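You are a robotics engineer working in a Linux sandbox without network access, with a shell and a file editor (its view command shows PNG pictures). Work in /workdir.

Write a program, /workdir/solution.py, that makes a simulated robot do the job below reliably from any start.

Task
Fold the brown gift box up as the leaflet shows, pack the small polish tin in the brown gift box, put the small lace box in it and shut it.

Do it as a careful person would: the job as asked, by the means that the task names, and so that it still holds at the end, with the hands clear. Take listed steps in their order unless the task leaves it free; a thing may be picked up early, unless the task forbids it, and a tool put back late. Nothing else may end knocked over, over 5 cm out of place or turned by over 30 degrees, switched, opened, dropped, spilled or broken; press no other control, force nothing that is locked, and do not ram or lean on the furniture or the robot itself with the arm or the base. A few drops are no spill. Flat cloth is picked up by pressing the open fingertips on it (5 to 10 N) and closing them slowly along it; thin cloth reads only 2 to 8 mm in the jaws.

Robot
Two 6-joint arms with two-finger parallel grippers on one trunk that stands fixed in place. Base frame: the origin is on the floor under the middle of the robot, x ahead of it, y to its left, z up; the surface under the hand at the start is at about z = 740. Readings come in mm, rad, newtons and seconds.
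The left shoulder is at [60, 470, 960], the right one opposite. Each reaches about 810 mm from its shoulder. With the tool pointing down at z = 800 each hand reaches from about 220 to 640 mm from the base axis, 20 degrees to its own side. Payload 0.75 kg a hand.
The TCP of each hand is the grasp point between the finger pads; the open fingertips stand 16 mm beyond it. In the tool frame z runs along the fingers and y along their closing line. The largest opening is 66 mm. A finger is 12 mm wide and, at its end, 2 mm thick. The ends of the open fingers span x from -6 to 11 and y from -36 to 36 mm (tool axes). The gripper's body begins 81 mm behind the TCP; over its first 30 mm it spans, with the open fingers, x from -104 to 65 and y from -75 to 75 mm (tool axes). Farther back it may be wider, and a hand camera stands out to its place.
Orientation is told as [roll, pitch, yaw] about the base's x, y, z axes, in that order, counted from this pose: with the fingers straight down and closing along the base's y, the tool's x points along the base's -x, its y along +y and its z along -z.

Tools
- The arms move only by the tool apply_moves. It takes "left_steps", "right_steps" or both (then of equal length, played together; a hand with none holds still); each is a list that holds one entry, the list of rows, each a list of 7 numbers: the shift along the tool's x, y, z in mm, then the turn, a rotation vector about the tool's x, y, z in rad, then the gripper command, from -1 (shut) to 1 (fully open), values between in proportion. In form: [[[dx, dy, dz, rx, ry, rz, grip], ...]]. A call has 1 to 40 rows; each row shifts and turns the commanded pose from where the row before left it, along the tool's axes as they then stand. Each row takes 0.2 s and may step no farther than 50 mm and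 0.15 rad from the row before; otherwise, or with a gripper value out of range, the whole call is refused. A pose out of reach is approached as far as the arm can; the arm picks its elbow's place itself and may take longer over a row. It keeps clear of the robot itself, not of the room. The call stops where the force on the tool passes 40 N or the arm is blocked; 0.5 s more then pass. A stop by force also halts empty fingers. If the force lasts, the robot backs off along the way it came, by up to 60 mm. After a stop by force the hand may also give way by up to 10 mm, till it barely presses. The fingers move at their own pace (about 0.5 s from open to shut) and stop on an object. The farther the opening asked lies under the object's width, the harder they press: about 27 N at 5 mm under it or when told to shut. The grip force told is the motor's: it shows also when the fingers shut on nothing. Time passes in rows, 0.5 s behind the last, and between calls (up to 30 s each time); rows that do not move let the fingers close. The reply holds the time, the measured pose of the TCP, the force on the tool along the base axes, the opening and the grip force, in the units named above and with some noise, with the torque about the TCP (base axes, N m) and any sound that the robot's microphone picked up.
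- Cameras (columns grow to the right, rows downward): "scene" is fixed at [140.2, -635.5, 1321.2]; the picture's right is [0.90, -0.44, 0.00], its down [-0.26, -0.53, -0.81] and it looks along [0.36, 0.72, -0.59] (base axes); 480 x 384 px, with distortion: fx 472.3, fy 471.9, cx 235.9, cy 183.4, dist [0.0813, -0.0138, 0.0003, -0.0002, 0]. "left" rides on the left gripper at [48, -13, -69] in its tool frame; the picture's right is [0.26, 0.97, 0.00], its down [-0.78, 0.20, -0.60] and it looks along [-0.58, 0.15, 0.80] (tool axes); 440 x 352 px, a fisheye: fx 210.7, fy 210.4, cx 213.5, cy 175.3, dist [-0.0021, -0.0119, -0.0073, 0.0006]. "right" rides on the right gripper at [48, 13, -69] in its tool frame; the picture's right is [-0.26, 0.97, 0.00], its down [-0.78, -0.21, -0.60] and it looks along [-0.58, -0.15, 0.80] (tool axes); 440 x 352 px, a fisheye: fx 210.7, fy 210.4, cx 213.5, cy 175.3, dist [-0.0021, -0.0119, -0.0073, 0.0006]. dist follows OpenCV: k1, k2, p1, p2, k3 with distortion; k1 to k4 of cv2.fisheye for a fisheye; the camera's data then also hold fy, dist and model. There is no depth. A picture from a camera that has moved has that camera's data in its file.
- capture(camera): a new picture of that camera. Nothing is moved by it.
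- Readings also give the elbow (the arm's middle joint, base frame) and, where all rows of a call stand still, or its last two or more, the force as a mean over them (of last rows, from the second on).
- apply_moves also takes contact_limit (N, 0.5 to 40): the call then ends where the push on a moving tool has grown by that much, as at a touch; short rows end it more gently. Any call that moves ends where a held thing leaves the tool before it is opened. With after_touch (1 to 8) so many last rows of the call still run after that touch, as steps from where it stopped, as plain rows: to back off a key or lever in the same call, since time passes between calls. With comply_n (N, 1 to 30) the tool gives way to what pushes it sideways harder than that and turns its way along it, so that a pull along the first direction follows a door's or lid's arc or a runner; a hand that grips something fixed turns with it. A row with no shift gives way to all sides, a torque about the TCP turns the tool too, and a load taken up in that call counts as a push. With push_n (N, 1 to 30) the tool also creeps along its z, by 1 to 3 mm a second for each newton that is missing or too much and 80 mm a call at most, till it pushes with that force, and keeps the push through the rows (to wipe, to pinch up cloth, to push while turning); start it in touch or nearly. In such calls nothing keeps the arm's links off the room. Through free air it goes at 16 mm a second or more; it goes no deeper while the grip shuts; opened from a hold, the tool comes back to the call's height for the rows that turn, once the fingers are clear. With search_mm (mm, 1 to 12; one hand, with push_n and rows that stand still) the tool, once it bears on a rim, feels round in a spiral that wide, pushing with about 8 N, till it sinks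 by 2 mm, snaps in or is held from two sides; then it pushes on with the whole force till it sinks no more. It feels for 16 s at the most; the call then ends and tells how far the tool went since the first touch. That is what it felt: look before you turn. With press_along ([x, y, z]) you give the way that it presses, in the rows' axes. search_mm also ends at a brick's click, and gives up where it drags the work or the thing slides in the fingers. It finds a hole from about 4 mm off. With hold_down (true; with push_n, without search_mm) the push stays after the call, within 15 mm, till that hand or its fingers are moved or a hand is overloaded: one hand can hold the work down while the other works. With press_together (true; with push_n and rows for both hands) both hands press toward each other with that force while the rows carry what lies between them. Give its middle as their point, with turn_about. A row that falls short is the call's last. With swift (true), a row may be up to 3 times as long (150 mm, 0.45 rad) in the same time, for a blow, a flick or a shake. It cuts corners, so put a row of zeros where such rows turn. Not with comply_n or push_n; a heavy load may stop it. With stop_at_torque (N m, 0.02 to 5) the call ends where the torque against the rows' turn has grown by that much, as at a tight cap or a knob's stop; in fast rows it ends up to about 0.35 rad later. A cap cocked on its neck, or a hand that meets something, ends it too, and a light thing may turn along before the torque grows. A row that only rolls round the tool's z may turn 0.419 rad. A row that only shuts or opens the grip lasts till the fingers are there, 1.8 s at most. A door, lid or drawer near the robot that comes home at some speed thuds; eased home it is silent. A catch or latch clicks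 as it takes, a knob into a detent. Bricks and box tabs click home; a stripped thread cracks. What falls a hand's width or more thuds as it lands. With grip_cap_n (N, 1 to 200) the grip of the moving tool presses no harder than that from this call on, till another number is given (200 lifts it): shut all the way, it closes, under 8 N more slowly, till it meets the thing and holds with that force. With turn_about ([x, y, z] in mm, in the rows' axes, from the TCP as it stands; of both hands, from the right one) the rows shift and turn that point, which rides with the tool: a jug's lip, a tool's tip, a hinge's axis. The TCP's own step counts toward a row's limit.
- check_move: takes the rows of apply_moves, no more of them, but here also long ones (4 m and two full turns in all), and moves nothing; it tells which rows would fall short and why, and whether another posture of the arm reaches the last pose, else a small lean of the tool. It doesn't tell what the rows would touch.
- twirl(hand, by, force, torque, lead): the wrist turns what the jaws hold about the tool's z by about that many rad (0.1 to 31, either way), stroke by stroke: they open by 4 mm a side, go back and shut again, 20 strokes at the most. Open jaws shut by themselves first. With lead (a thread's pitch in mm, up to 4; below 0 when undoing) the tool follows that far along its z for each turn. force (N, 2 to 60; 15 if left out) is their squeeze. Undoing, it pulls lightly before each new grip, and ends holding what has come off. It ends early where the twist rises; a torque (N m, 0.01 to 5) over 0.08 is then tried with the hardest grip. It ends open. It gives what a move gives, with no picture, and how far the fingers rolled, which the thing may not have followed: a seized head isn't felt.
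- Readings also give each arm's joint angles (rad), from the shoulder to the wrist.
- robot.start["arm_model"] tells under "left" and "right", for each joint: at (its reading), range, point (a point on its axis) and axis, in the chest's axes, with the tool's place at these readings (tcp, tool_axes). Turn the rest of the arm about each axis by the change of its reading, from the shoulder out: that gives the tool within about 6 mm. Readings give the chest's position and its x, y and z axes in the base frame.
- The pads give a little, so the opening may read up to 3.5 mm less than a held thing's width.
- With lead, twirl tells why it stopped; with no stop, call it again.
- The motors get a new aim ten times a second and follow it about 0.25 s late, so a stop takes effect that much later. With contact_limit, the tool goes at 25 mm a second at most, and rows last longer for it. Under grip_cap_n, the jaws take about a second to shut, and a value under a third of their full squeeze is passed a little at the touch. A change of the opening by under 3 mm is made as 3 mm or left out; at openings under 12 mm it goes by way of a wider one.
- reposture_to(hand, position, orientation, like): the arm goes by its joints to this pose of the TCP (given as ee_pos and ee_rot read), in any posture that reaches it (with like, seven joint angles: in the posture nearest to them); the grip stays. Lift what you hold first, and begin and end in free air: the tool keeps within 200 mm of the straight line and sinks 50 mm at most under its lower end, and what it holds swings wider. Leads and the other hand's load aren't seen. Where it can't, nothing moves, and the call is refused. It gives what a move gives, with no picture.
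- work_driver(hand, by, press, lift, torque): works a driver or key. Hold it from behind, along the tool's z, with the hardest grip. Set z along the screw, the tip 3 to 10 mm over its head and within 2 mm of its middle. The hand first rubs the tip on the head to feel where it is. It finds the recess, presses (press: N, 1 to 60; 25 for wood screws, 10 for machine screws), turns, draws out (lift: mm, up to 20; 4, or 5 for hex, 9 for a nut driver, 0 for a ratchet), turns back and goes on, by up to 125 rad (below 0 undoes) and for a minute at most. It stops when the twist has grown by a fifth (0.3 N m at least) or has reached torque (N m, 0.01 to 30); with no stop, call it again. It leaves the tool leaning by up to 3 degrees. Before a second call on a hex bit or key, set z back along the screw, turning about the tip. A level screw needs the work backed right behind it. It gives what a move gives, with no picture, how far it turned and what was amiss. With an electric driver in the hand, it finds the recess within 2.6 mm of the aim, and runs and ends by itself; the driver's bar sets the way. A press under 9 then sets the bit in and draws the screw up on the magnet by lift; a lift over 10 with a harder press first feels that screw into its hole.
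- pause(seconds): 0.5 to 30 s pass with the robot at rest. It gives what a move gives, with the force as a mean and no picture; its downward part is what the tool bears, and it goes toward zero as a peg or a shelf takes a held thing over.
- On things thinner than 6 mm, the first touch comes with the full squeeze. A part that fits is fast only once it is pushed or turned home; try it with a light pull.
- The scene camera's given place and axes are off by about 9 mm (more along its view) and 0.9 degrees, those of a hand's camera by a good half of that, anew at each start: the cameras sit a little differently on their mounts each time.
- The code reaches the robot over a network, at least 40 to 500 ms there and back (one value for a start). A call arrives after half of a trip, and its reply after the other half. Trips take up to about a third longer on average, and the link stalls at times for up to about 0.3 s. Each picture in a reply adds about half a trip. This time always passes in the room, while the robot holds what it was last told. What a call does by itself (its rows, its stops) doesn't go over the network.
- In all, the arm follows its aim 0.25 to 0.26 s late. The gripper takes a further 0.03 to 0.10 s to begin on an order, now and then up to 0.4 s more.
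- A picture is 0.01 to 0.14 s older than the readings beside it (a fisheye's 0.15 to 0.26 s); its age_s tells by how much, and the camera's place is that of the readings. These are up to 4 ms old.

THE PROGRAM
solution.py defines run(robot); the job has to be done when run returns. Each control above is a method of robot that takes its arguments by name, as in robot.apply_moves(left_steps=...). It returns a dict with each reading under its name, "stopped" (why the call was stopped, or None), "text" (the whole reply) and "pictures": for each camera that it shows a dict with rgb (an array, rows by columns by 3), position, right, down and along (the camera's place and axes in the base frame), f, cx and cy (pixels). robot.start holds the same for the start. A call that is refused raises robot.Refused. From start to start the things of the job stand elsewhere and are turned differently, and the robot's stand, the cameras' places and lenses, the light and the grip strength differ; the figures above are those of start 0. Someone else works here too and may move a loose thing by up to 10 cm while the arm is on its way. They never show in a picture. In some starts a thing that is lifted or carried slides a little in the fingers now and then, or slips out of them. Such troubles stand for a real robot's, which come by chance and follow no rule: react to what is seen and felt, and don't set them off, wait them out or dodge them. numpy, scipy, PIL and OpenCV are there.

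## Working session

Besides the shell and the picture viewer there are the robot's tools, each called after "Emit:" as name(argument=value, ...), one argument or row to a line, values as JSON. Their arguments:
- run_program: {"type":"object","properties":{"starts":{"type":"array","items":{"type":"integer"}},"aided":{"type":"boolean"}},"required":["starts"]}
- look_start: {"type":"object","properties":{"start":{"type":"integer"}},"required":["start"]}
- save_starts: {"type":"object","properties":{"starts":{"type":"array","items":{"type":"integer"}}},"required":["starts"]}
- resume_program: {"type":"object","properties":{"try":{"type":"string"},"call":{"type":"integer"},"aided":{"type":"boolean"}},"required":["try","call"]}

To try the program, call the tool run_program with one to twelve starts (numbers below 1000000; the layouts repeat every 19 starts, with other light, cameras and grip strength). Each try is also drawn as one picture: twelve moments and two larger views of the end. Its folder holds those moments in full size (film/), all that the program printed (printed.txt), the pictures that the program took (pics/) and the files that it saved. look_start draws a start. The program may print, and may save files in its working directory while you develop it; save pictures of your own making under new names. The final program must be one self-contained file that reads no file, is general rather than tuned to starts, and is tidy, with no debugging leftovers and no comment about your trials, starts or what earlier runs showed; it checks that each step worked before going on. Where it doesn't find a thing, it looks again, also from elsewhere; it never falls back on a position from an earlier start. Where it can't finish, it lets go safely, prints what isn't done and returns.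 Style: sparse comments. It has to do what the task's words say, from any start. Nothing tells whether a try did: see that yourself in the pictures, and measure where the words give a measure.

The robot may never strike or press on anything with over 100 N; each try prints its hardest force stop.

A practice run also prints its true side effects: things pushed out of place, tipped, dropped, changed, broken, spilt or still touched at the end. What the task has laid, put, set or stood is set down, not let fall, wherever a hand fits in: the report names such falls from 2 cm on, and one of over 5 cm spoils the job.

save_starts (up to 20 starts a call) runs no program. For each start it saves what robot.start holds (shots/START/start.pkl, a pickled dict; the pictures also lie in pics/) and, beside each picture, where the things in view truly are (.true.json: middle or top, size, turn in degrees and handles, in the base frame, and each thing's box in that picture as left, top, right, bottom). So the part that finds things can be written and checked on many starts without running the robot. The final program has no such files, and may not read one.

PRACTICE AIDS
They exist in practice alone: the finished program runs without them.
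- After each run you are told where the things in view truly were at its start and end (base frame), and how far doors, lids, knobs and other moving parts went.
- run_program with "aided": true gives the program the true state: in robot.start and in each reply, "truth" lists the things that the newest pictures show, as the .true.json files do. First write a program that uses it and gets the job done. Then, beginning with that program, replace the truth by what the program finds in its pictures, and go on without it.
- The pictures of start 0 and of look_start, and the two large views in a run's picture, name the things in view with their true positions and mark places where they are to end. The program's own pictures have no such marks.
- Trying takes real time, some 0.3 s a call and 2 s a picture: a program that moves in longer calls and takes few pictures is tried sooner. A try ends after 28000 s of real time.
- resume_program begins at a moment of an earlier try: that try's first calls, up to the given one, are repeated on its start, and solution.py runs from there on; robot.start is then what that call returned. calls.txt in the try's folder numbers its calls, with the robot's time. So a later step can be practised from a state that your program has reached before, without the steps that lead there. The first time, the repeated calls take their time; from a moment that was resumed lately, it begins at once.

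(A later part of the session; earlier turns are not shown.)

```bash
cd /workdir && cat src/f_pack.py src/g_job.py; cat dev.py mk.py
```

```text
# The width that the jaws take, their squeeze, and the distance of its place from the box's middle.
WARES = {'tin': (54, 12, -40), 'lace box': (42, 6, 36)}
GRIP_HEIGHT, CARRY_HEIGHT = 5, 70


def lifted(p):
    return p * [1, 1, 0] + (TABLE + CARRY_HEIGHT) * UP


class Packer(Folder):
    def packed(self, name):
        """Whether the thing lies on the box's floor, clear of where the lid's wings and flap go."""
        place, S = self.things[name]
        rim = SHAPES[name][0] @ S.T
        local = (place + np.r_[rim, -rim] - self.box.at([0, 8, 0])) @ self.box.axes()
        return (abs(local[:, :2]) < (77, 48)).all()

    def berth(self, x, spin, tilt):
        """The tips' place and the tool's axes for setting a thing down in the box."""
        return self.box.at(np.stack([x, 0 * x + 3, 0 * x + CARD + GRIP_HEIGHT], -1)), self.box.axes() @ aim(spin, tilt)

    def plan_pack(self, hand, name):
        """The jaws come from above, and close along the box's short side when they get there."""
        place, S = self.things[name]
        width, _, x = WARES[name]
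        taken = [self.box.axes()[:, 0] @ (self.things[k][0] - self.box.at([0, 0, 0])) for k in self.things if k != name and self.packed(k)]
        c = grid(range(0, 360, 20 if name == 'tin' else 180), [-abs(x) * np.sign(taken[0])] if taken else (x, -x), (0, 180), (0, -8, 8, -16, 16))
        start, grips = np.tile(place + GRIP_HEIGHT * UP, (len(c), 1)), S @ aim(c[:, 0], c[:, 3])
        end, drops = self.berth(*c[:, 1:].T)
        ways = np.stack([start + 90 * UP, start, lifted(start), lifted(end), end, end + 110 * UP], 1)
        Rs = np.stack([grips] * 3 + [drops] * 3, 1)
        twist = abs(np.diff(self.arm[hand].solve(ways, Rs)[0][:, 2:4, 5]))[:, 0]
        liking = abs(c[:, 3]) / 4 + twist / 2 + (c[:, 1] != x) * .3
        i, cost = self.choose(hand, ways, Rs, [WIDE] * 2 + [width + 6] * 4, liking, self.box.blocks(['base']), without=name)
        return dict(name=name, start=start[i], R=grips[i], berth=c[i, 1:], cost=cost)

    def spot(self, hand, name, near, reach):
        """Where one picture from close above shows the thing."""
        place, S, (score,) = find_thing([self.view(hand)], name, near, reach, self.box.blocks(['base']), self.rims)
        self.note('spot', name, place, round(score, 2))  # dev
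        if score < .6:
            self.things[name] = near, S
            raise Trouble(f'the {name} is not where it was')
        self.things[name] = self.grounded(place), S

    def holds(self, hand, name):
        return -5 < self.arm[hand].opening - WARES[name][0] < 3

    def set_down(self, hand, name, p):
        self.move({hand: to(p + 12 * UP)}, 6)
        self.move({hand: to(p - UP)}, 2, rest=2)
        self.note('set down', self.arm[hand].opening)  # dev
        self.grip(hand, WARES[name][0] + 8, 4, grip_cap_n=200)
        self.move({hand: [to(p + 50 * UP), to(p + 110 * UP, None, WIDE)]}, 8, rest=2)

    def pack(self, hand, plan):
        name, arm = plan['name'], self.arm[hand]
        for _ in range(4):
            place, R = self.things[name][0], plan['R']
            self.travel(hand, plan['start'] + 90 * UP, R, WIDE, self.box.blocks(), rest=2)
            self.spot(hand, name, place, 119)
            plan = self.plan_pack(hand, name)
            if norm(self.things[name][0] - place) < 15 and norm(to_vec(plan['R'].T @ R)) < .5:
                break
        else:
            raise Trouble(f'the {name} does not stay put')
        start, R = plan['start'], plan['R']
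        self.move({hand: to(start + 28 * UP, R)}, 12, exact=True)
        self.move({hand: to(start)}, 4, rest=1)
        self.grip(hand, 0, 8, grip_cap_n=WARES[name][1])
        self.note('gripped', arm.opening)  # dev
        if not self.holds(hand, name):
            raise Trouble(f'the {name} is not in the jaws')
        try:
            end, turned = self.berth(*plan['berth'])
            self.move({hand: [to(lifted(start)), to(lifted(end), turned)]}, 10, rest=2)
            self.glance(*HANDS)
            end, turned = self.berth(*plan['berth'])
            self.move({hand: to(lifted(end), turned)}, 10, exact=True)
            if not self.holds(hand, name):
                raise Trouble(f'the {name} has slipped')
            self.set_down(hand, name, end)
        except Trouble:
            self.pause(1)
            if self.holds(hand, name):
                self.move({hand: [to(lifted(arm.goal()[0])), to(lifted(start), R)]}, 8)
                self.set_down(hand, name, start)
            else:
                self.things[name] = self.grounded(arm.tip()[0]), np.eye(3)
            raise
        self.spot(hand, name, self.grounded(end), 35)


# Places (x, y, yaw) of the box where the two arms have most room for each stage.
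FOR_SIDES, FOR_FRONT, FOR_FLAP, FOR_LID = (425, -20, 135), (420, 20, 197), (400, 90, 195), (415, 60, 145)


class Job(Packer):
    def room_for(self, box):
        """How far the box, standing there, keeps from other things and its weight from the table's edges."""
        if inside(self.rims, box.at([0, 0, 0])) < 70 or inside(self.rims, box.at([0, LID_CREASE, 0])) < 20:
            return -np.inf
        Rs, ts = stacked(box)
        points = np.einsum('nij,nj->ni', Rs[OWNER[::3]], SPOT[::3]) + ts[OWNER[::3]]
        return distance_to([b for b in self.fixtures() if distance_to([box.blocks()[0]], b[1]) > 25], points).min()

    def routes(self, goal):
        """The ways to slide the box to the goal that touch nothing, turning it early, evenly or late."""
        start, t = self.box, np.linspace(0, 1, 9)
        swing, least = deg(wrap(rad(goal['yaw'] - start['yaw']))), min(10, self.room_for(start) - 2)
        for along, about in ((t, t), (t * (2 - t), t * t), (t * t, t * (2 - t))):
            route = [start.but({'x': start['x'] + a * (goal['x'] - start['x']), 'y': start['y'] + a * (goal['y'] - start['y']),
                                'yaw': start['yaw'] + b * swing}) for a, b in zip(along, about)]
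            if all(self.room_for(box) >= least for box in route[1:]):
                yield route

    def plan_at(self, box, planner, options):
        here, self.box = self.box, box
        try:
            return self.cheapest(planner, *options)
        finally:
            self.box = here

    def bring(self, place, planner, options, anew):
        """Slides the box to as near the place as lets the step be planned, unless it is there already."""
        def off(x, y, yaw):
            return norm([x - place[0], y - place[1], 2.5 * deg(wrap(rad(yaw - place[2])))])

        here = off(self.box['x'], self.box['y'], self.box['yaw'])
        goals = sorted(place + grid(range(-20, 81, 10), range(-90, 61, 15), range(-24, 25, 6)), key=lambda goal: off(*goal))
        tried = []
        for goal in goals:
            if here < off(*goal) + (25 if anew else 45):
                here = np.inf
                with contextlib.suppress(Blocked):
                    return self.cheapest(planner, *options)
            box = self.box.but(dict(zip(('x', 'y', 'yaw'), goal)))
            if self.room_for(box) < 14 or any(norm((goal - t) * (1, 1, 2.5)) < 20 for t in tried):
                continue
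            tried.append(goal)
            with contextlib.suppress(Blocked):
                self.plan_at(box, planner, options)
                hand, plan = self.cheapest(self.plan_shift, list(itertools.islice(self.routes(box), 1)))
                self.note('shift', hand, goal, round(plan['cost'], 1))  # dev
                self.act(self.shift, hand, plan, {**plan['bends'], **{k: box[k] for k in ('x', 'y', 'yaw')}})
                return self.cheapest(planner, *options)
            if len(tried) > 25:
                break
        raise Blocked('there is no place on the table where the arms could do it')

    def act(self, action, hand, plan, after):
        """Does an action and looks at the outcome; after holds what it ought to change."""
        before, smooth = self.box, True
        try:
            action(hand, plan)
        except Trouble as why:
            print(f'{action.__name__}: {why}')
            self.note('TROUBLE', str(why)[:110])  # dev
            self.retreat(hand, plan.get('wedged'))
            smooth = False
        self.box = self.box.but({**{k: before[k] for k in ('rock', *CREASES)}, **after})
        self.home(hand, OTHER[hand])
        others = [before] * bool(after) + [before.but(plan['sprung'])] if 'sprung' in plan else [before] * bool(after)
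        self.look({k: (-70 if 'ear' in k else 0, 130) for k in after if k in CREASES}, others)
        return smooth

    def step(self, what, done, planner, action, after, place=None, options=()):
        self.mark(what)  # dev
        for attempt in range(4):
            if done(self.box):
                return
            if place:
                hand, plan = self.bring(place, planner, options, attempt > 0 or place != self.place)
                self.place = place
            else:
                hand, plan = self.cheapest(planner, *options)
            self.note(what, hand, round(plan['cost'], 1))  # dev
            self.act(action, hand, plan, after)
        if not done(self.box):
            raise Trouble(f'{what} did not work')

    def fold(self, name, place, top, dwell, least, after):
        self.step(f'folding the {name}', lambda box: box[name] > least, lambda hand: self.plan_crease(hand, name, top, dwell),
                  self.crease, after, place)

    def plan(self):
        def ear(name, place):
            side = PANELS[name][0]
            self.step(f'folding the {name}', lambda box: box[name] > 78, self.plan_ear, self.fold_ear,
                      {name: 90, side: self.box[side]}, place, [[name]])

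        def side(which):
            self.fold(which + ' side', FOR_SIDES, 165, 28, 84, {which + ' side': 91, which + ' front ear': -25, which + ' back ear': -25})

        def wing(which, place):
            self.fold(which + ' lid wing', place, 160, 14, 89, {which + ' lid wing': 98})

        yield lambda: self.step('raising the lid', lambda box: box['lid'] > 12, self.plan_lift, self.lift_lid, {'lid': 16})
        yield lambda: side('left')
        yield lambda: side('right')
        yield lambda: ear('right front ear', FOR_SIDES)
        yield lambda: ear('left back ear', FOR_SIDES)
        yield lambda: ear('left front ear', FOR_FRONT)
        yield lambda: ear('right back ear', FOR_FRONT)
        yield lambda: self.fold('front wall', FOR_FRONT, 92, 2, 33, {'front wall': 44, 'wall top': 8, 'inner wall': 3})
        yield lambda: self.step('rolling the inner wall over', lambda box: box['front wall'] > 80 and box['wall top'] + box['inner wall'] > 165,
                                self.plan_roll, self.roll, ROLLED, FOR_FRONT, [(40, -40, 0)])
        yield lambda: wing('right', FOR_FLAP)
        yield lambda: self.fold('lid flap', FOR_FLAP, 130, 0, 45, {'lid flap': 56})
        yield lambda: wing('left', FOR_LID)
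        yield lambda: self.step('raising the back wall', lambda box: box['back wall'] > 35, self.plan_back, self.raise_back,
                                {'back wall': 46, 'lid': 23}, FOR_LID)
        yield lambda: self.stow('tin')
        yield lambda: self.stow('lace box')
        yield self.close

    def close(self):
        def slope(box):
            return box['back wall'] + box['lid']

        after = {'back wall': 88, 'lid': 92, 'lid flap': 86}
        for _ in range(2):
            self.step('shutting the box', lambda box: slope(box) > 150, self.plan_shut, self.shut, after, FOR_LID)
            self.step('pressing the lid home', lambda box: not 150 < slope(box) < 176, self.plan_latch, self.latch, after)
            if slope(self.box) > 150:
                return
        raise Trouble('the lid does not stay shut')

    def stow(self, name):
        self.mark(name)  # dev
        for attempt in range(6):
            try:
                hand, plan = self.cheapest(self.plan_pack, [name])
            except Blocked:
                if self.packed(name):
                    return
                raise
            self.note(name, hand, round(plan['cost'], 1))  # dev
            if self.act(self.pack, hand, plan, {}) and self.packed(name):
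                return
            self.locate(name, self.things.pop(name)[0])
        if not self.packed(name):
            raise Trouble(f'packing the {name} did not work')


def run(robot):
    job = Job(robot)
    try:
        job.get_bearings()
        for step in job.plan():
            step()
        print('The box is folded, packed and shut.')
    except (Trouble, robot.Refused) as why:
        print('Not finished:', why)
        with contextlib.suppress(Trouble, robot.Refused):
            job.retreat('left')
"""harness: logging against truth, checkpoints"""
import sys,glob,pickle,os,time,traceback
from scipy.optimize import least_squares
SRC=''.join(open(f).read() for f in sorted(glob.glob('/workdir/src/*.py')))
open('/tmp/all.py','w').write(SRC); exec(compile(SRC,'/tmp/all.py','exec'))
np.set_printoptions(precision=1,suppress=True,linewidth=200)
DRY=bool(os.environ.get('DRY'))
def from_truth(t,box):
    t={x['name'][15:] or 'base':x for x in t if x['name'].startswith('brown gift box') and 'inside' not in x['name']}
    box=box.but({k:x['now'] for k,x in t.items() if 'now' in x})
    if 'base' in t: box=box.but({'x':t['base']['centre'][0],'y':t['base']['centre'][1],'yaw':t['base']['yaw']%360})
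    keys=['x','y','yaw','z','rock','roll']+[k for k in CREASES if k not in t]; v0=np.array([box[k] for k in keys],float)
    def res(v):
        F=box.but(dict(zip(keys,v))).frames(); r=[(v-v0)[3:]*.003]
        for k,x in t.items():
            if k=='base': r.append(F[k][1]-x['centre'])
            else:
                R,o=F[PANELS[k][0]]; a=R@PANELS[k][2][:,0]; d=x['pivot']-(R@PANELS[k][1]+o); r.append(d if 'ear' in k else d-a*(a@d))
        return np.concatenate(r)
    s=least_squares(res,v0,loss='soft_l1',max_nfev=15); x=s.x.copy(); x[3:]=(x[3:]+150)%360-150; return box.but(dict(zip(keys,x)))
def short(k): return ''.join(w[0] for w in k.split()) if ' ' in k else k
def show(box,old=None): return ' '.join(f'{short(k)}={v:.0f}' for k,v in box.v.items() if abs(v-(old[k] if old else 0))>(2 if old else 1.4))
def diff(a,b,t=3.5): return 'd(%.0f %.0f %.1f) '%(a['x']-b['x'],a['y']-b['y'],(a['yaw']-b['yaw']+180)%360-180)+' '.join(f'{short(k)}:{a[k]:.0f}/{b[k]:.0f}' for k in list(a.v)[3:] if abs(a[k]-b[k])>t)
FMAX=31
class Spy:
    def __init__(s,robot,n): s.r=robot; s.n=n; s.start=robot.start; s.last=robot.start; s.Refused=getattr(robot,'Refused',Exception); s.sounds=[]; s.truth=[]
    def __getattr__(s,k):
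        def f(**kw):
            r=getattr(s.r,k)(**kw); s.n+=1; s.last=r
            s.sounds+=[f'F{h[0]}={norm(r[h+"_ft_force"]):.0f}@{s.n}' for h in HANDS if h+'_ft_force' in r and norm(r[h+'_ft_force'])>FMAX]
            s.truth=(s.truth if k=='capture' else [])+list(r.get('truth') or [])
            s.sounds+=[l[:250 if 'reach' in l else 60] for l in r['text'].split('\n') if any(w in l for w in('sound','click','thud','heard','out of reach'))]
            return r
        return f
Top=[c for c in list(globals().values()) if isinstance(c,type) and issubclass(c,Mover)][-1]
class Dev(Top):
    shown=None; verbose=False
    def note(s,*a,box=None):
        o=[]; ref=box or s.box
        for h,arm in s.arm.items():
            e=arm.tip()[0]-arm.goal()[0]
            if norm(e)>3.5 and ref and not box: o.append(h[0].upper()+'e'+str((ref.axes().T@e).round().astype(int)))
        t=s.robot.truth
        now=from_truth(t,ref) if ref and any('gift' in x['name'] for x in t) else None
        txt=''
        if now is not None: txt=show(now,s.shown); s.shown=now
        if box: txt=f'#{len(SHOTS)-1} '+(diff(box,now)+' | '+txt if now else show(box))
        if a[0] in('spot','locate'):
            for x in t[::-1]:
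                if a[1] in x['name'] and 'goal' not in x['name']: txt=f"#{len(SHOTS)-1} true {np.array(x['centre'])} yaw {x.get('yaw')}"; break
        print(s.robot.n,*a,*o,'|',txt,*s.robot.sounds,file=LOG,flush=True); s.robot.sounds=[]
    def send(s,rows,**k):
        r=Top.send(s,rows,**k)
        if s.verbose and not DRY:
            f=[x.name for x in traceback.extract_stack()[-4:-1]]
            s.note(' ',[x for x in f if x not in('move',)][-1],*[h[0].upper()+str((s.box.axes().T@(s.arm[h].tip()[0]-s.box.at([0,0,0]))).round().astype(int))+'w%.0f'%s.arm[h].opening for h in rows])
        if DRY:
            for h in rows:
                c=clearance(s.balls_of(h),s.fixtures()[:4],s.balls_of(OTHER[h]))
                if c<0: print(s.robot.n,'TIGHT',h,round(float(c)),round(float(clearance(s.balls_of(h),s.fixtures()[:4]))))
        return r
    def snap(s,c):
        if DRY: return
        r=s.robot.capture(camera=c); SHOTS.append(dict(cam=c,pic=r['pictures'][c],q={h:a.q.copy() for h,a in s.arm.items()},w={h:a.opening for h,a in s.arm.items()},truth=r.get('truth'),prior=s.box and s.box.v,n=s.robot.n,errors=dict(s.errors)))
        with open('shots.pkl','ab') as f: pickle.dump(SHOTS[-1],f)
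        return r
    def view(s,c,picture=None):
        if picture is None: picture=s.robot.start['pictures'][c] if DRY else s.snap(c)['pictures'][c]
        return Top.view(s,c,picture)
    def mark(s,name):
        d={k:v for k,v in s.__dict__.items() if k!='robot'}
        MARKS[name]=pickle.dumps((d,s.robot.n)); pickle.dump(MARKS,open('marks.pkl','wb')); print(f'== {name} call {s.robot.n} t={s.robot.last.get("time_s",0):.0f} cpu={time.process_time():.0f}',file=LOG,flush=True)
class DryDev(Dev):
    def get_bearings(s):
        from util import truth
        T=truth(s.robot.r.n); b=T['brown gift box']; s.box=Box(*b['centre'][:2],b['yaw']%360); s.margin=13
        for k,n in(('tin','small polish tin'),('lace box','small lace box')): s.things[k]=np.r_[T[n]['centre'][:2],TABLE],turn(2,rad(T[n].get('yaw') or 0))
        turned=s.box['y']<-150; near,S=np.array([730,-6,740.]),turn(2,rad(-97))
        s.rims=[(np.array([-1.,0,0]),-(308 if s.robot.r.n%19 in(1,11) else 258)),(np.array([0,-1.,0]),272)]
        if turned: near,S,s.rims=np.array([550,-515,740.]),turn(2,rad(-142)),[(unit([-1,1,0]),-428/2**.5)]
        s.leaflet=[block((-212,-98,0),(212,98,12),S,near),block((-212,0,0),(212,98,180),S,near),block((-212,0,0),(212,40,300),S@turn(0,-rad(27)),near-98*S[:,1])]
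        for h in HANDS: s.anchor(h)
        s.home(*HANDS)
    def look(s,*a,**k): pass
    glance=locate=look
    def spot(s,h,name,near,reach): s.things[name]=near,s.things[name][1] if reach>50 else s.box.axes()
SHOTS=[];MARKS={};LOG=None
def rundir(n,start=None): return sorted(glob.glob(f'/workdir/runs/{n:03d}_start{"*" if start is None else start}'))[0]
def log(*a): print(*a,file=LOG,flush=True)
def job(robot,run=None,mark=None,start=None):
    global LOG; LOG=sys.stdout if DRY else open('log.txt','w'); C=DryDev if DRY else Dev
    if run is None:
        j=C(Spy(robot,0))
        if not DRY: pickle.dump(robot.start,open('start.pkl','wb'))
    else:
        d,n=pickle.loads(pickle.load(open(rundir(run,start)+'/marks.pkl','rb'))[mark]); j=C.__new__(C); j.clicks=0; j.__dict__.update(d); j.robot=Spy(robot,n)
    if DRY: robot.job=j
    return j
def guarded(f):
    def run(robot):
        try: f(robot)
        except Exception: traceback.print_exc(limit=-4,file=LOG); LOG.flush()
    return run
"""python3 mk.py [run starts(comma list) 'mark' [nsteps [v]]] -> writes the dev solution.py"""
import sys,pickle,glob
H="import sys; sys.path.insert(0,'/workdir')\nfrom dev import *\n@guarded\ndef run(robot):\n"
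E="    j.mark('end'); j.snap('scene'); j.note('end')\n"
if len(sys.argv)<2:
    open('solution.py','w').write(H+"    j=job(robot); j.get_bearings(); log('leaflet',j.leaflet[0][1] if j.leaflet else None,'rims',[round(float(r[1])) for r in j.rims])\n    for step in j.plan(): step()\n"+E)
else:
    RUN,key=int(sys.argv[1]),sys.argv[3]; import os; os.environ['DRY']='1'; from dev import *
    for start in map(int,sys.argv[2].split(',')):
        M=pickle.load(open(rundir(RUN,start)+'/marks.pkl','rb')); name=[k for k in M if key in k][0]
        print(name,'try',os.path.basename(rundir(RUN,start)),'call',pickle.loads(M[name])[1])
    ORDER=['raising the lid','left side','right side','right front ear','left back ear','left front ear','right back ear','front wall','rolling','right lid wing','lid flap','left lid wing','back wall','tin','lace box','shutting']
    k=[i for i,o in enumerate(ORDER) if name.endswith(o) or name.startswith(o)][0]; n=int(sys.argv[4]) if len(sys.argv)>4 else 99
    open('solution.py','w').write(H+f"    j=job(robot,{RUN},{name!r},robot.n if DRY else int(os.getcwd().split('start')[-1])); j.verbose={len(sys.argv)>5}\n    for step in list(j.plan())[{k}:{k+n}]: step()\n"+E)
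```

```bash
cd /workdir && sed -n 1,330p src/d_see.py
```

```text
SPACING = 5.


def edge_samples():
    """Points along each panel's outline: panel, place, direction, and the crease they lie on, if any."""
    rows = []
    for k, (name, (_, at, axes, line)) in enumerate(PANELS.items()):
        for a, b in zip(line, np.roll(line, -1, 0)):
            length = norm(b - a)
            if length < 9:
                continue
            along = (b - a) / length
            out = np.cross(along, UP) * np.sign(np.cross(along, UP) @ (a - line.mean(0)))
            hinges = [i for i, (child, (parent, at, axes, _)) in enumerate(PANELS.items()) if parent and name in (child, parent)
                      and max(abs((a - at) @ axes[:, 1]), abs((b - at) @ axes[:, 1])) < .5]
            for t in np.linspace(3, length - 3, max(2, int(length / SPACING))):
                rows.append((k, a + along * t, along, out, hinges[0] if hinges else 0))
    return [np.array(column) for column in zip(*rows)]


OWNER, SPOT, ALONG, OUTWARD, HINGE = edge_samples()
FACES = [(line[:, :2], np.cross(np.roll(line, -1, 0) - line, UP)[:, :2]) for *_, line in PANELS.values()]
FACES = [(n, (n * a).sum(1)) for a, n in ((a, n / norm(n, axis=1)[:, None] * np.sign((n * (a - a.mean(0))).sum(1))[:, None]) for a, n in FACES)]


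def stacked(box):
    return [np.array(column) for column in zip(*box.frames().values())]


def seen_edges(box, eye):
    """The panels' edges that show from this place: panel, point and direction in the flat blank's frame."""
    Rs, ts = stacked(box)
    eyes = np.einsum('kji,kj->ki', Rs, eye - ts)
    side = np.sign(eyes[OWNER, 2])
    bend = np.tan(rad(np.clip([0] + [box[k] for k in CREASES], -100, 100)) / 2)[HINGE]
    face = SPOT + CARD / 2 * side[:, None] * (UP - OUTWARD * bend[:, None])
    sight = eyes[OWNER] - SPOT
    sight /= norm(sight, axis=1)[:, None]
    cut = (HINGE == 0) & ((sight * OUTWARD).sum(1) > .45)
    keep = (HINGE == 0) | (abs(bend) > .25)
    index = np.r_[np.flatnonzero(keep), np.flatnonzero(cut)]
    spots = np.r_[face[keep], (SPOT - CARD / 2 * side[:, None] * UP)[cut]]
    world = np.einsum('nij,nj->ni', Rs[OWNER[index]], spots) + ts[OWNER[index]]
    shows = world[:, 2] > TABLE + 1
    for k, (normals, limits) in enumerate(FACES):
        local = (world - ts[k]) @ Rs[k]
        ray = eyes[k] - local
        share = (np.sign(eyes[k, 2]) * CARD * .3 - local[:, 2]) / np.where(abs(ray[:, 2]) < 1e-6, 1e-6, ray[:, 2])
        hit = (local + share[:, None] * ray)[:, :2]
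        shows &= ~((share > 0) & (share < 1) & (hit @ normals.T < limits + .3).all(1) & (OWNER[index] != k))
    return OWNER[index][shows], spots[shows], ALONG[index][shows]


def blur(image, sigma):
    return cv2.GaussianBlur(image, (0, 0), sigma)


def sample(image, u):
    """An image's values at complex pixel places, nought outside."""
    flat = u.reshape(-1, u.shape[-1])
    values = cv2.remap(image, flat.real.astype(np.float32), flat.imag.astype(np.float32), cv2.INTER_LINEAR)
    return values.reshape(u.shape + image.shape[2:])


class View:
    """A picture and where it was taken from. Pixel places are complex numbers."""

    def __init__(self, picture):
        self.picture, self.rgb = picture, blur(np.asarray(picture['rgb'], np.float32), .6)
        u, _, vt = np.linalg.svd(np.column_stack([picture[k] for k in ('right', 'down', 'along')]))
        self.R, self.p = u @ vt, np.array(picture['position'], float)
        red, green, blue = np.moveaxis(self.rgb, -1, 0)
        dark = cv2.morphologyEx(np.uint8((abs(red - blue) < 22 + 18 * (blue > red)) & (green < 100)), cv2.MORPH_OPEN, np.ones((4, 4)))
        labels = cv2.connectedComponents(dark)[1]
        self.robot = cv2.dilate(dark * np.isin(labels, np.r_[labels[0], labels[-1], labels[:, 0], labels[:, -1]]), np.ones((5, 5))) > 0
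        self.clear = np.float32(cv2.dilate(dark, np.ones((7, 7))) == 0)
        log = np.log(self.rgb + 30)
        self.light, self.hue = log @ np.float32([.3, .5, .2]), blur(log @ np.float32([-1, 2, -1]), .9)
        self.yellow = log[..., 1] - log[..., 2]
        tensor = sum((cv2.Scharr(c, -1, 1, 0) + 1j * cv2.Scharr(c, -1, 0, 1)) ** 2 for c in (self.light / 32, self.hue / 14))
        size = np.sqrt(abs(tensor))
        tensor *= self.clear * 2 / (size + blur(size, 2.5) + .02) ** 2
        self.edges = {0: np.dstack([tensor.real, tensor.imag]).astype(np.float32)}

    def project(self, points, pose=None):
        c, d = self.picture, self.picture['dist']
        R, p = pose or (self.R, self.p)
        x, y, z = np.moveaxis(np.float32((points - p) @ R) if np.size(points) > 3e4 else (points - p) @ R, -1, 0)
        r = np.sqrt(x * x + y * y) + 1e-9
        if c['model'] == 'fisheye':
            t, last = np.minimum(np.arctan2(r, z), 1.5), d[2] + d[3]
        else:
            t, last = np.minimum(r / np.maximum(z, 1e-3), 1.4), d[4]
        scale = t * (1 + t * t * (float(d[0]) + t * t * (float(d[1]) + t * t * float(last)))) / r
        return c['cx'] + c['f'] * x * scale + 1j * (c['cy'] + c['fy'] * y * scale)

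    def response(self, u, along, sigma):
        """How much of an edge that runs this way there is at these pixels: about 1 at the most."""
        if sigma not in self.edges:
            self.edges[sigma] = (blur(self.edges[0], sigma) - blur(self.edges[0], 3 * sigma)) * np.hypot(1, sigma) * 1.7
        across = -(along / (abs(along) + 1e-9)) ** 2
        values = sample(self.edges[sigma], u)
        return values[..., 0] * across.real + values[..., 1] * across.imag

    def support(self, points, steps, sigma, shifts=None):
        """The length in pixels of these edges that the picture bears out, less a share of all that it could."""
        u = self.project(points)
        along = self.project(points + steps) - u
        if shifts is not None:
            u = self.project(points + shifts[:, None])
        return (self.response(u, along, sigma) - .1 * sample(self.clear, u)) @ np.minimum(abs(along), 6)

    def match(self, points, steps, reach):
        """For each edge point its normal, the nearest edge in the picture along that, and a weight."""
        u = self.project(points)
        along = self.project(points + steps) - u
        normal, s = 1j * along / (abs(along) + 1e-9), np.arange(-reach - .5, reach + .6, .5)
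        profile = self.response(u[:, None] + normal[:, None] * s, along[:, None], 0)
        a, b, c = profile[:, :-2], profile[:, 1:-1], profile[:, 2:]
        merit = np.where((b >= a) & (b > c), b, 0) * np.exp(-.7 * (s[1:-1] / reach) ** 2)
        i, k = np.arange(len(u)), merit.argmax(1)
        offset = s[k + 1] + .25 * (a - c)[i, k] / np.minimum((a - 2 * b + c)[i, k], -1e-6)
        weight = np.clip(merit[i, k] * 2 - .2, 0, 1) * np.minimum(abs(along) / 4, 1)
        return normal, u + normal * np.where(weight > 0, offset, 0), weight


def solve(errors, x, prior, spread, weight, scale, rounds=3):
    """Robust least squares on pixel errors, with each unknown drawn toward its prior."""
    for _ in range(rounds):
        e = errors(x)
        J = np.stack([(errors(x + step) - e) * 100 for step in np.diag(np.minimum(spread, 5) / 100)], 1)
        J *= spread / np.minimum(spread, 5)
        w = weight / (1 + (e / scale) ** 2) ** 1.5 / (scale + 1) ** 2
        x = x - spread * np.linalg.solve(J.T @ (J * w[:, None]) + np.eye(len(x)), J.T @ (w * e) + (x - prior) / spread)
    return x


def placed(box, edges):
    owner, spots, along = edges
    Rs, ts = stacked(box)
    return np.einsum('nij,nj->ni', Rs[owner], spots) + ts[owner], np.einsum('nij,nj->ni', Rs[owner], along) * SPACING


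def outline(box, view):
    return placed(box, seen_edges(box, view.p))


def support(views, box, sigma):
    return sum(view.support(*outline(box, view), sigma) for view in views)


def slide(views, box, reach, swing, step):
    """The places on the table, within reach and swing of the box's own, that the pictures bear out best."""
    shifts = grid(*[np.arange(-reach, reach + 1, step)] * 2, [0])
    turns = np.arange(-swing, swing + .1, step * .4)
    centre, scores = box.at([0, 0, 0]), 0
    for view in views:
        points, steps = [a[::int(step / 2)] for a in outline(box, view)]
        scores += np.array([view.support((points - centre) @ S.T + centre, steps @ S.T, step * .4, shifts)
                            for S in turn(2, rad(turns))]) if len(points) else np.zeros((len(turns), len(shifts)))
    found = []
    for _ in range(4):
        i, k = np.unravel_index(scores.argmax(), scores.shape)
        found.append(box.but({'x': box['x'] + shifts[k, 0], 'y': box['y'] + shifts[k, 1], 'yaw': box['yaw'] + turns[i]}))
        scores[np.ix_(abs(turns - turns[i]) < step * 1.3, norm(shifts - shifts[k], axis=1) < step * 3)] = -np.inf
    return found


def refine(views, box, prior, spread, reaches=(5, 3, 2)):
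    keys = list(spread)
    for reach in reaches:
        edges = [seen_edges(box, view.p) for view in views]
        matches = [view.match(*placed(box, e), reach) for view, e in zip(views, edges)]
        normal, target, weight = map(np.concatenate, zip(*matches))

        def errors(x):
            Rs, ts = stacked(box.but(dict(zip(keys, x))))
            u = [view.project(np.einsum('nij,nj->ni', Rs[owner], spots) + ts[owner]) for view, (owner, spots, _) in zip(views, edges)]
            return ((np.concatenate(u) - target) / normal).real

        x = solve(errors, *(np.array([b[k] for k in keys], float) for b in (box, prior, spread)), weight, reach * .35, 2)
        box = box.but(dict(zip(keys, x)))
    return box


def agreement(views, box):
    """Of the edges that should show: the share that does, and their length in pixels."""
    found = length = 1e-3
    for view in views:
        points, steps = outline(box, view)
        u = view.project(points)
        share = np.minimum(abs(view.project(points + steps) - u), 6) * sample(view.clear, u)
        _, target, weight = view.match(points, steps, 2)
        found, length = found + share @ ((weight > .1) & (abs(target - u) < 1.5)), length + share.sum()
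    return found / length, length


def track(views, prior, loose, reach=24, swing=8):
    """The box as the pictures show it; loose gives the range of each angle that may have changed much."""
    spread = {'x': 50, 'y': 50, 'yaw': 20, 'z': .2, 'rock': .2, 'roll': .2, **{k: 3 for k in CREASES}, **{k: 30 for k in loose}}

    def merit(box, sigma=1):
        return support(views, box, sigma) - sum(min(abs(box[k] - prior[k]) * .7, 20) for k in loose)

    def best_of(boxes, reaches):
        return max((refine(views, box, prior, spread, reaches) for box in boxes), key=merit)

    box = best_of(slide(views, prior, reach, swing, 4 if reach < 40 else 8), (4, 2) if reach < 40 else (7, 4, 2))
    for _ in range(3):
        before = merit(box)
        for name, (low, high) in loose.items():
            angles = np.arange(low, high + 1, 3 if name in CREASES else 1)
            scores = np.r_[-np.inf, [merit(box.but({name: a}), 1.5) for a in angles], -np.inf]
            peaks = [i for i in np.argsort(-scores[1:-1]) if scores[i + 1] >= max(scores[i], scores[i + 2])]
            box = max(box, best_of([box.but({name: angles[i]}) for i in peaks[:3]], (3, 2)), key=merit)
        box = max(box, best_of(slide(views, box, 6, 1.6, 2)[:2], (2, 2)), key=merit)
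        if merit(box) < before + 8:
            break
    return refine(views, box, prior, spread, (2,))


def aligned(view, edges, reaches):
    """The camera pose at which the picture fits these edges, with its support."""
    R, p, x = view.R, view.p, np.zeros(6)
    points, steps = edges
    pivot = points.mean(0)

    def pose(x):
        return from_vec(x[3:]) @ R, pivot + from_vec(x[3:]) @ (p - pivot) + x[:3]

    for reach in reaches:
        view.R, view.p = pose(x)
        normal, target, weight = view.match(points, steps, reach)
        x = solve(lambda x: ((view.project(points, pose(x)) - target) / normal).real, x, 0 * x,
                  np.repeat([20, .04], 3), weight, reach * .35)
    view.R, view.p = pose(x)
    score = view.support(points, steps, 1)
    view.R, view.p = R, p
    return score, pose(x)


CELL = 5
FLOOR_PLAN = grid(range(100, 1000, CELL), range(-750, 750, CELL), [TABLE + CARD]).reshape(180, 300, 3)


def find_blank(view):
    """The flat blank anywhere on the table, or None. The view's pose is made to fit it."""
    u = view.project(FLOOR_PLAN)
    seen = sample(view.clear, u)
    cardlike = sample(np.clip(view.hue, -.12, .12) / .06 + view.yellow / .25 + view.light / .6, u)
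    cardlike -= np.median(cardlike[seen > .5])
    guesses = []
    for yaw in range(0, 360, 6):
        shape = np.zeros((141, 141), np.float32)
        for *_, line in PANELS.values():
            cv2.fillPoly(shape, [np.int32(np.round(line @ turn(2, rad(yaw)).T / CELL + 70))[:, 1::-1]], 1)
        near = blur(shape, 5)
        sums = [[cv2.filter2D(seen * cardlike ** k, -1, kernel / kernel.sum(), borderType=cv2.BORDER_CONSTANT) for k in range(3)]
                for kernel in (shape * (1.3 - near), near * (1 - shape))]
        (inner, spread), (outer, _) = [(b / (a + .02), c / (a + .02) - (b / (a + .02)) ** 2) for a, b, c in sums]
        merit = (inner - outer) / np.sqrt(abs(spread) + .2) * np.sqrt(abs(sums[0][0] * sums[1][0]))
        k = np.unravel_index(merit.argmax(), merit.shape)
        guesses.append((merit[k], Box(*FLOOR_PLAN[k][:2], yaw)))
    results = []
    for _, box in sorted(guesses, key=lambda guess: -guess[0])[:8]:
        results.append((*aligned(view, outline(box, view), (18, 12, 8, 5, 3, 2)), box))
    view.score, (view.R, view.p), box = max(results, key=lambda result: result[0])
    return box if view.score > 70 and agreement([view], box)[0] > .7 else None


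def on_board(flat):
    return np.c_[flat[:, 0], .45 * flat[:, 1] - 96, .89 * flat[:, 1]]


def find_leaflet(views, near, reach=480):
    """Blocks that cover the white board which leans on its stand near this place."""
    rim = np.r_[grid((-210, 210), range(30, 290, 48)), grid(range(-180, 181, 60), (0, 297))]
    outward = np.r_[grid((-1, 1), np.zeros(6)), grid(np.zeros(7), (-1, 1))]
    whites = [np.dstack([blur(view.rgb[..., 2], 1) / np.percentile(view.rgb[..., 2], 99.5), view.clear]) for view in views]
    yaws = np.arange(0, 360, 6)
    for reach, step, margin in ((reach, 24, 18), (30, 5, 7)):
        places = near + grid(*[np.arange(-reach, reach + 1, step)] * 2, [0])
        points = on_board(np.r_[rim - margin * outward, rim + margin * outward])
        scores = np.zeros((len(yaws), len(places)))
        for (i, S), (view, white) in itertools.product(enumerate(turn(2, rad(yaws))), zip(views, whites)):
            inner, outer = np.split(sample(white, view.project(points @ S.T + places[:, None])), 2, 1)
            contrast = np.clip(inner[..., 0] - outer[..., 0], -.1, .25) + np.minimum(inner[..., 0] - .7, 0)
            scores[i] += (contrast * inner[..., 1] * outer[..., 1]).mean(1)
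        i, k = np.unravel_index((scores * np.exp(-norm(places - near, axis=1) / 900)).argmax(), scores.shape)
        near, S, yaws = places[k], turn(2, rad(yaws[i])), yaws[i] + np.arange(-6, 7)
    if scores.max() < .05:
        return []
    return [block((-212, -98, 0), (212, 98, 12), S, near), block((-212, 0, 0), (212, 98, 180), S, near),
            block((-212, 0, 0), (212, 40, 300), S @ turn(0, -rad(27)), near - 98 * S[:, 1])]


def find_rims(views, box, leaflet):
    """The table's near edge and its end, each as outward normal and offset."""
    places = box.at([0, 0, 0]) + grid(*[np.arange(-480, 481, 4)] * 2, [0]).reshape(241, 241, 3)
    slope, count = 0, 1
    for view in views:
        u = view.project(places)
        seen = cv2.erode(sample(view.clear, u), np.ones((3, 3))) * (norm(places - view.p, axis=-1) < 650)
        slope += np.clip(np.gradient(sample(view.yellow - view.hue, u)), -.04, .04) * seen
        count += seen
    slope *= (distance_to(box.blocks(), places) > 8) * (distance_to(leaflet, places) > 30) / count
    normals = turn(2, rad(np.arange(360)))[:, :, 0]
    lines = np.array([np.bincount(np.int32((places - places[120, 120]) @ n / 4 + 200.5).ravel(),
                                  -(slope[0] * n[0] + slope[1] * n[1]).ravel(), 400)[215:300] for n in normals])
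    near = (lines.max(1) * (normals[:, 0] < -.3)).argmax()
    end = max((near + 90) % 360, near - 90, key=lambda i: lines[i].max())
    return [(normals[i], normals[i] @ places[120, 120] + 60 + 4 * lines[i].argmax()) for i in (near, end) if lines[i].max() > .8]


def inside(rims, points):
    return np.min([limit - points @ normal for normal, limit in rims] + [999 + 0 * points[..., 0]], 0)


ROUND = turn(2, rad(np.arange(0, 180, 20)))[:, :, 0]
# Half of each thing's rim, the normals there, and its height.
SHAPES = {'tin': (27 * ROUND, ROUND, 19.),
          'lace box': (np.r_[grid([37.5], (-14, 0, 14), [0]), grid(range(-30, 31, 12), [21], [0])], np.eye(3)[[0] * 3 + [1] * 6], 18.)}


def find_thing(views, name, near, reach, blocks, rims, ruled_out=()):
    """The middle of the foot of the tin or the lace box, its axes, and each picture's support for them."""
    rim, outward, height = SHAPES[name]
    rim, outward = np.r_[rim, -rim], np.r_[outward, -outward]
```

```bash
cd /workdir && sed -n 330,600p src/d_see.py
```

```text
    rim, outward = np.r_[rim, -rim], np.r_[outward, -outward]
    warmth = [np.where(view.robot, np.nan, view.rgb[..., 0] - view.rgb[..., 2]) for view in views]
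    masks = [np.log(abs(w) / 12 + 1) * 1.6 if name == 'tin' else np.clip(w, -60, 0) / 35 for w in warmth]
    origin, yaws = near, np.arange(0, 1 if name == 'tin' else 180, 20)
    for reach, step in ((reach, 7), (7, 1)):
        places = near + grid(*[np.arange(-reach, reach + 1, step)] * 2, [0])
        allowed = np.min([inside(rims, places)] + [norm(places - p, axis=1) - 40 for p in ruled_out], 0)
        places = places[allowed >= min(allowed.max(), -step)]
        scores = np.zeros((len(yaws), len(places), len(views)))
        shows = [distance_to(blocks, places + (view.p - places) * np.linspace(.02, .8, 8)[:, None, None]).min(0) > 18 for view in views]
        for (i, S), (k, view) in itertools.product(enumerate(turn(2, rad(yaws))), enumerate(views)):
            normals, margin = outward @ S.T, np.clip(norm(view.p - near) / 55, step + 2, 9)
            points = places[:, None] + rim @ S.T + ((view.p - places) @ normals.T < 27)[..., None] * height * UP
            inner, outer = (sample(masks[k], view.project(points + m * normals)) for m in (-margin, margin))
            scores[i, :, k] = np.minimum(*np.split(np.tanh(np.nan_to_num(outer - inner)), 2, 1)).mean(1) * shows[k]
        i, k = np.unravel_index(((np.maximum(scores, 0) ** 3).sum(2) / (1 + norm(places - origin, axis=1) / 500)).argmax(), scores.shape[:2])
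        near, S, yaws = places[k], turn(2, rad(yaws[i])), yaws[i] + np.arange(-15, 16, 1.5) if len(yaws) > 1 else yaws
    return near, S, scores[i, norm(places - near, axis=1) < 5].max(0)


def lettered(view, place):
    """Whether a top at the tin's height there is printed, unlike a jar's plain lid."""
    return sample(view.light, view.project(place + grid(*[range(-12, 13, 4)] * 2, [19]))[None]).std() > .25


def carried(view, box, to_box):
    """Moves a view along with the box that it was fitted to."""
    S = to_box.axes() @ box.axes().T
    view.R, view.p = S @ view.R, S @ (view.p - box.at([0, 0, 0])) + to_box.at([0, 0, 0])
    return view


class Seer(Mover):
    def __init__(self, robot):
        super().__init__(robot)
        self.box, self.mount, self.errors = None, {}, {h: np.zeros(12) for h in HANDS}
        for hand, arm in self.arm.items():
            view, (p, R) = View(robot.start['pictures'][hand]), arm.pose(arm.q)
            self.mount[hand] = R.T @ view.R, R.T @ (view.p - p)

    def camera(self, hand, q, errors):
        """A hand camera's true pose; errors are the joints' offsets and the mount's shift and turn."""
        p, R = self.arm[hand].pose(q + errors[:6])
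        return R @ from_vec(errors[9:]) @ self.mount[hand][0], p + R @ (self.mount[hand][1] + errors[6:9])

    def view(self, camera, picture=None):
        view = View(picture or self.robot.capture(camera=camera)['pictures'][camera])
        view.camera = camera
        if camera in HANDS:
            R = view.R @ self.mount[camera][0].T
            view.q = self.arm[camera].solve(view.p - R @ self.mount[camera][1], R)[0]
            view.R, view.p = self.camera(camera, view.q, self.errors[camera])
        return view

    def survey(self):
        """Finds the blank and the leaflet roughly, if need be from other places high above the table."""
        views = [self.view(*item) for item in self.robot.start['pictures'].items()]
        for hand, arm in self.arm.items():
            self.anchor(hand)
        for heading in (30, 0, 60, -30, None):
            found = [(view, box) for view in views for box in [find_blank(view)] if box]
            if found and max(view.score for view, _ in found) > 110 or heading is None:
                break
            for hand, side in zip(HANDS, (-1, 1)):
                p = self.arm[hand].shoulder + turn(2, rad(side * heading)) @ [340, 0, 110]
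                self.travel(hand, p, aim(side * heading, 10), WIDE, [block((0, -900, 0), (900, 900, 1020))])
            views = [self.view(camera) for camera in ('scene', *HANDS)]
        if not found:
            raise Trouble('the flat box is nowhere to be seen')
        self.box = max(found, key=lambda item: item[0].score)[1]
        self.leaflet = find_leaflet([carried(view, box, self.box) for view, box in found], self.box.at([0, 0, 0]))

    def vantages(self, hand, count, seed):
        """Poses as unlike each other as may be, from which the hand's camera sees the blank."""
        arm, target = self.arm[hand], self.box.at([0, 50, 0])
        heading = deg(np.arctan2(*(target - arm.shoulder)[1::-1]))
        c = np.random.default_rng(seed).uniform((-40, -15, -35, -100, 230), (40, 40, 35, 100, 360), (3000, 5))
        Rs = aim(heading + c[:, 0], *c[:, 1:4].T)
        Rm, pm = self.mount[hand]
        sight = Rs @ Rm @ unit([0, -.3, 1])
        ps = target - sight * c[:, 4:] - Rs @ pm
        q, spare = arm.solve(ps, Rs)[:2]
        room = clearance(arm.balls(ps, Rs, WIDE), self.fixtures(), self.balls_of(OTHER[hand]), 0)
        good = np.flatnonzero((spare > 25) & (room > 60) & (ps[:, 2] > TABLE + 120) & (sight[:, 2] < -.66) & (abs(q[:, 3]) < 1.1))
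        if len(good) < count:
            raise Trouble(f'the {hand} hand cannot get a look at the box')
        q = q[good] * (4, 2, 2, 1.5, 1.5, .6)
        chosen = [norm(q - q.mean(0), axis=1).argmax()]
        while len(chosen) < count:
            chosen.append(norm(q[:, None] - q[chosen], axis=2).min(1).argmax())
        return [(ps[good[i]], Rs[good[i]]) for i in sorted(chosen, key=lambda i: q[i, 5])]

    def calibrate(self, seed):
        """Learns both arms' joint offsets and camera mounts from pictures of the flat blank."""
        views = []
        for hand in HANDS:
            for p, R in self.vantages(hand, 8, seed):
                self.travel(hand, p, R, WIDE, [block((0, -900, 0), (900, 900, TABLE + 90))], rest=2)
                view = self.view(hand)
                box = find_blank(view)
                if box:
                    views.append(carried(view, box, self.box))
            self.home(hand)
        return self.adjust(views)

    def adjust(self, views):
        keys = ['x', 'y', 'yaw', *CREASES]
        spread = np.r_[50, 50, 10, [.7] * len(CREASES), np.tile([.01, .01, .01, .035, .035, .06] + [5] * 3 + [.008] * 3, 2)]
        x = prior = np.r_[[self.box[k] for k in keys], np.zeros(24)]
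        for scales in ((30, 10, 3, 1), (1, .6)):
            edges = [seen_edges(self.box, view.p) for view in views]
            normal, target, weight = map(np.concatenate, zip(*[view.match(*placed(self.box, e), 2) for view, e in zip(views, edges)]))

            def errors(x):
                self.box, self.errors = self.box.but(dict(zip(keys, x))), dict(zip(HANDS, np.split(x[len(keys):], 2)))
                (Rs, ts), u = stacked(self.box), []
                for view, (owner, spots, _) in zip(views, edges):
                    view.R, view.p = self.camera(view.camera, view.q, self.errors[view.camera])
                    u.append(view.project(np.einsum('nij,nj->ni', Rs[owner], spots) + ts[owner]))
                return ((np.concatenate(u) - target) / normal).real

            for scale in scales:
                x = solve(errors, x, prior, spread, weight * .3, scale)
            errors(x)
        for hand in HANDS:
            self.arm[hand].offset = self.errors[hand][:6]
        return [view for view in views if agreement([view], self.box)[0] > .7]

    def get_bearings(self):
        """Calibrates the arms and finds the blank, the leaflet, the table's edges and the things to pack."""
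        self.survey()
        for seed in range(3):
            views = self.calibrate(seed)
            self.note('calibrated', len(views), *[(deg(e[:6]), e[6:9]) for e in self.errors.values()])  # dev
            if min(sum(view.camera == h for view in views) for h in HANDS) >= 6:
                break
            self.look()
        else:
            raise Trouble('the pictures of the flat box do not agree')
        self.margin = 13
        self.leaflet = find_leaflet(views, self.leaflet[0][1] * [1, 1, 0] + TABLE * UP, 72) if self.leaflet else \
            find_leaflet(views, self.box.at([0, 0, 0]))
        self.rims = find_rims(views, self.box, self.leaflet)
        self.locate('lace box', self.box.at([0, 0, 0]), views)
        self.locate('tin', self.things['lace box'][0], views)

    def peer(self, target, distance, unlike=()):
        """A picture from above a place, by the hand that gets there best and from a new side."""
        def plan(hand):
            heading = deg(np.arctan2(*(target - self.arm[hand].shoulder)[1::-1]))
            c = grid((0, 25, -25), range(-20, 41, 10), (0, 20, -20), (0, 40, 90))
            Rs, (Rm, pm) = aim(heading + c[:, 0], c[:, 1], c[:, 2]), self.mount[hand]
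            sight = Rs @ Rm @ unit([0, -.4, 1])
            ps = target - sight * (distance + c[:, 3:]) - Rs @ pm
            liking = abs(c[:, 0]) / 25 + 12 * (1 + sight[:, 2]) + c[:, 3] / 40 + sum(3 * (sight @ other > .95) for other in unlike)
            i, cost = self.choose(hand, ps[:, None], Rs, WIDE, liking, self.box.blocks(), self.balls_of(OTHER[hand]))
            return dict(p=ps[i], R=Rs[i], cost=cost + norm(ps[i] - self.arm[hand].shoulder) / 200)

        hand, best = self.cheapest(plan)
        self.travel(hand, best['p'], best['R'], WIDE, self.box.blocks(), rest=2)
        return self.view(hand)

    @staticmethod
    def cheapest(planner, *options):
        """The hand whose plan costs less, and that plan."""
        plans = []
        for hand, *choice in itertools.product(HANDS, *options):
            with contextlib.suppress(Blocked):
                plans.append((hand, planner(hand, *choice)))
        if not plans:
            raise Blocked('neither hand gets there')
        return min(plans, key=lambda item: item[1]['cost'])

    def locate(self, name, near, views=()):
        """Looks over the table, nearest places first, till one picture is beyond doubt or two from different sides agree."""
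        views, checked = list(views), []
        targets = sorted(grid((330, 480), range(-450, 451, 180), [TABLE]), key=lambda p: norm(p - near))
        targets = [p for p in [near, *targets] if inside(self.rims, p) > -60]
        while len(checked) < 12:
            blocks = self.leaflet + self.box.blocks(['base'])
            ruled_out = [p for p in checked if sum(norm(p - other) < 30 for other in checked) > 1]
            place, S, scores = find_thing(views, name, near, 420, blocks, self.rims, ruled_out) if views else (near, None, np.zeros(1))
            self.note('locate', name, place, np.sort(scores)[-3:].round(2).tolist())  # dev
            sights = [unit(place - view.p) for view, score in zip(views, scores) if score > .6]
            plain = any(score > .8 and norm(place - view.p) < 400 and (name != 'tin' or lettered(view, place)) for view, score in zip(views, scores))
            if plain or scores.max() > .72 and any(a @ b < .97 for a in sights for b in sights):
                self.things[name] = self.grounded(place), S
                return
            with contextlib.suppress(Blocked):
                if scores.max() > (.72 if targets else .35):
                    checked.append(place)
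                    views.append(self.peer(place, 240, sights))
                elif targets:
                    views.append(self.peer(targets.pop(0), 310))
                else:
                    break
        raise Trouble(f'the {name} is nowhere to be seen')

    def grounded(self, place):
        local = (place - self.box.at([0, 0, 0])) @ self.box.axes()
        return np.r_[place[:2], TABLE + CARD * (abs(local[:2]) < (86, 66)).all()]

    def home(self, *hands, aside=0):
        """The hands go to where their cameras see the box; one that is hemmed in waits for the other."""
        centre, queue = self.box.at([0, 30, 0]), list(hands)
        for turns, hand in enumerate(queue):
            span = (centre - self.arm[hand].shoulder) * [1, 1, 0]
            c = grid(np.array([0, 12, -12, 24, -24]) + aside * np.sign(span[1]), (22, 32), (0, 40, 80, 130), (0, 50))
            Rs = aim(deg(np.arctan2(span[1], span[0])) + c[:, 0], c[:, 1])
            ps = centre + Rs[:, :, 1] @ turn(2, rad(90)).T * (170 + c[:, 2:3]) + (220 + c[:, 3:]) * UP
            liking = abs(c[:, 0] - c[0, 0]) / 12 + (c[:, 1] - 22) / 8 + c[:, 2] / 30 + c[:, 3] / 40
            try:
                i, _ = self.choose(hand, ps[:, None], Rs, WIDE, liking, self.box.blocks(), self.balls_of(OTHER[hand]))
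                self.travel(hand, ps[i], Rs[i], WIDE, self.box.blocks(), rest=1)
            except Blocked:
                if turns or len(hands) < 2:
                    raise
                queue.append(hand)

    def fit(self, views, guesses, loose, *wide):
        box = max((track(views, guess, loose, *wide) for guess in guesses), key=lambda box: support(views, box, 1))
        self.note('fit', len(views), wide, '%.2f %d' % agreement(views, box), support(views, box, 1).round(), box=box)  # dev
        return box, agreement(views, box)[0]

    def look(self, loose=None, others=()):
        """Finds the box again. In doubt, the hands look from other sides too, and the search is widened."""
        loose, guesses = loose or {}, [self.box, *others]
        views = [self.view(h) for h in HANDS]
        box, share = self.fit(views, guesses, loose)
        if share < .62:
            box, share = max((box, share), self.fit(views, guesses, loose, 120, 36), key=lambda item: item[1])
        if share < .62 or any(abs(box[k] - self.box[k]) > 14 for k in loose if 'ear' not in k or self.box[k] > 45):
            self.box = box if share > .62 else self.box
            for hand in HANDS:
                with contextlib.suppress(Blocked):
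                    self.home(hand, aside=-50)
                    views.append(self.view(hand))
                    self.home(hand)
            box, share = self.fit(views, [box, *guesses], loose)
            if share < .58:
                box, share = self.fit(views, [box, *guesses], {**{k: (box[k] - 40, box[k] + 40) for k in CREASES}, **loose}, 160, 60)
        if share < .5:
            raise Trouble('the box is not to be made out')
        self.box = box

    def glance(self, *hands, loose=None):
        """Finds the box from where the hands are, where it should be or else farther off."""
        views = [self.view(hand) for hand in hands]
        box, share = self.fit(views, [self.box], loose or {})
        if share < .55:
            box, share = max((box, share), self.fit(views, [self.box], loose or {}, 120, 36), key=lambda item: item[1])
        if share < .5:
            raise Trouble('the box is not where it was')
        self.box = box
```

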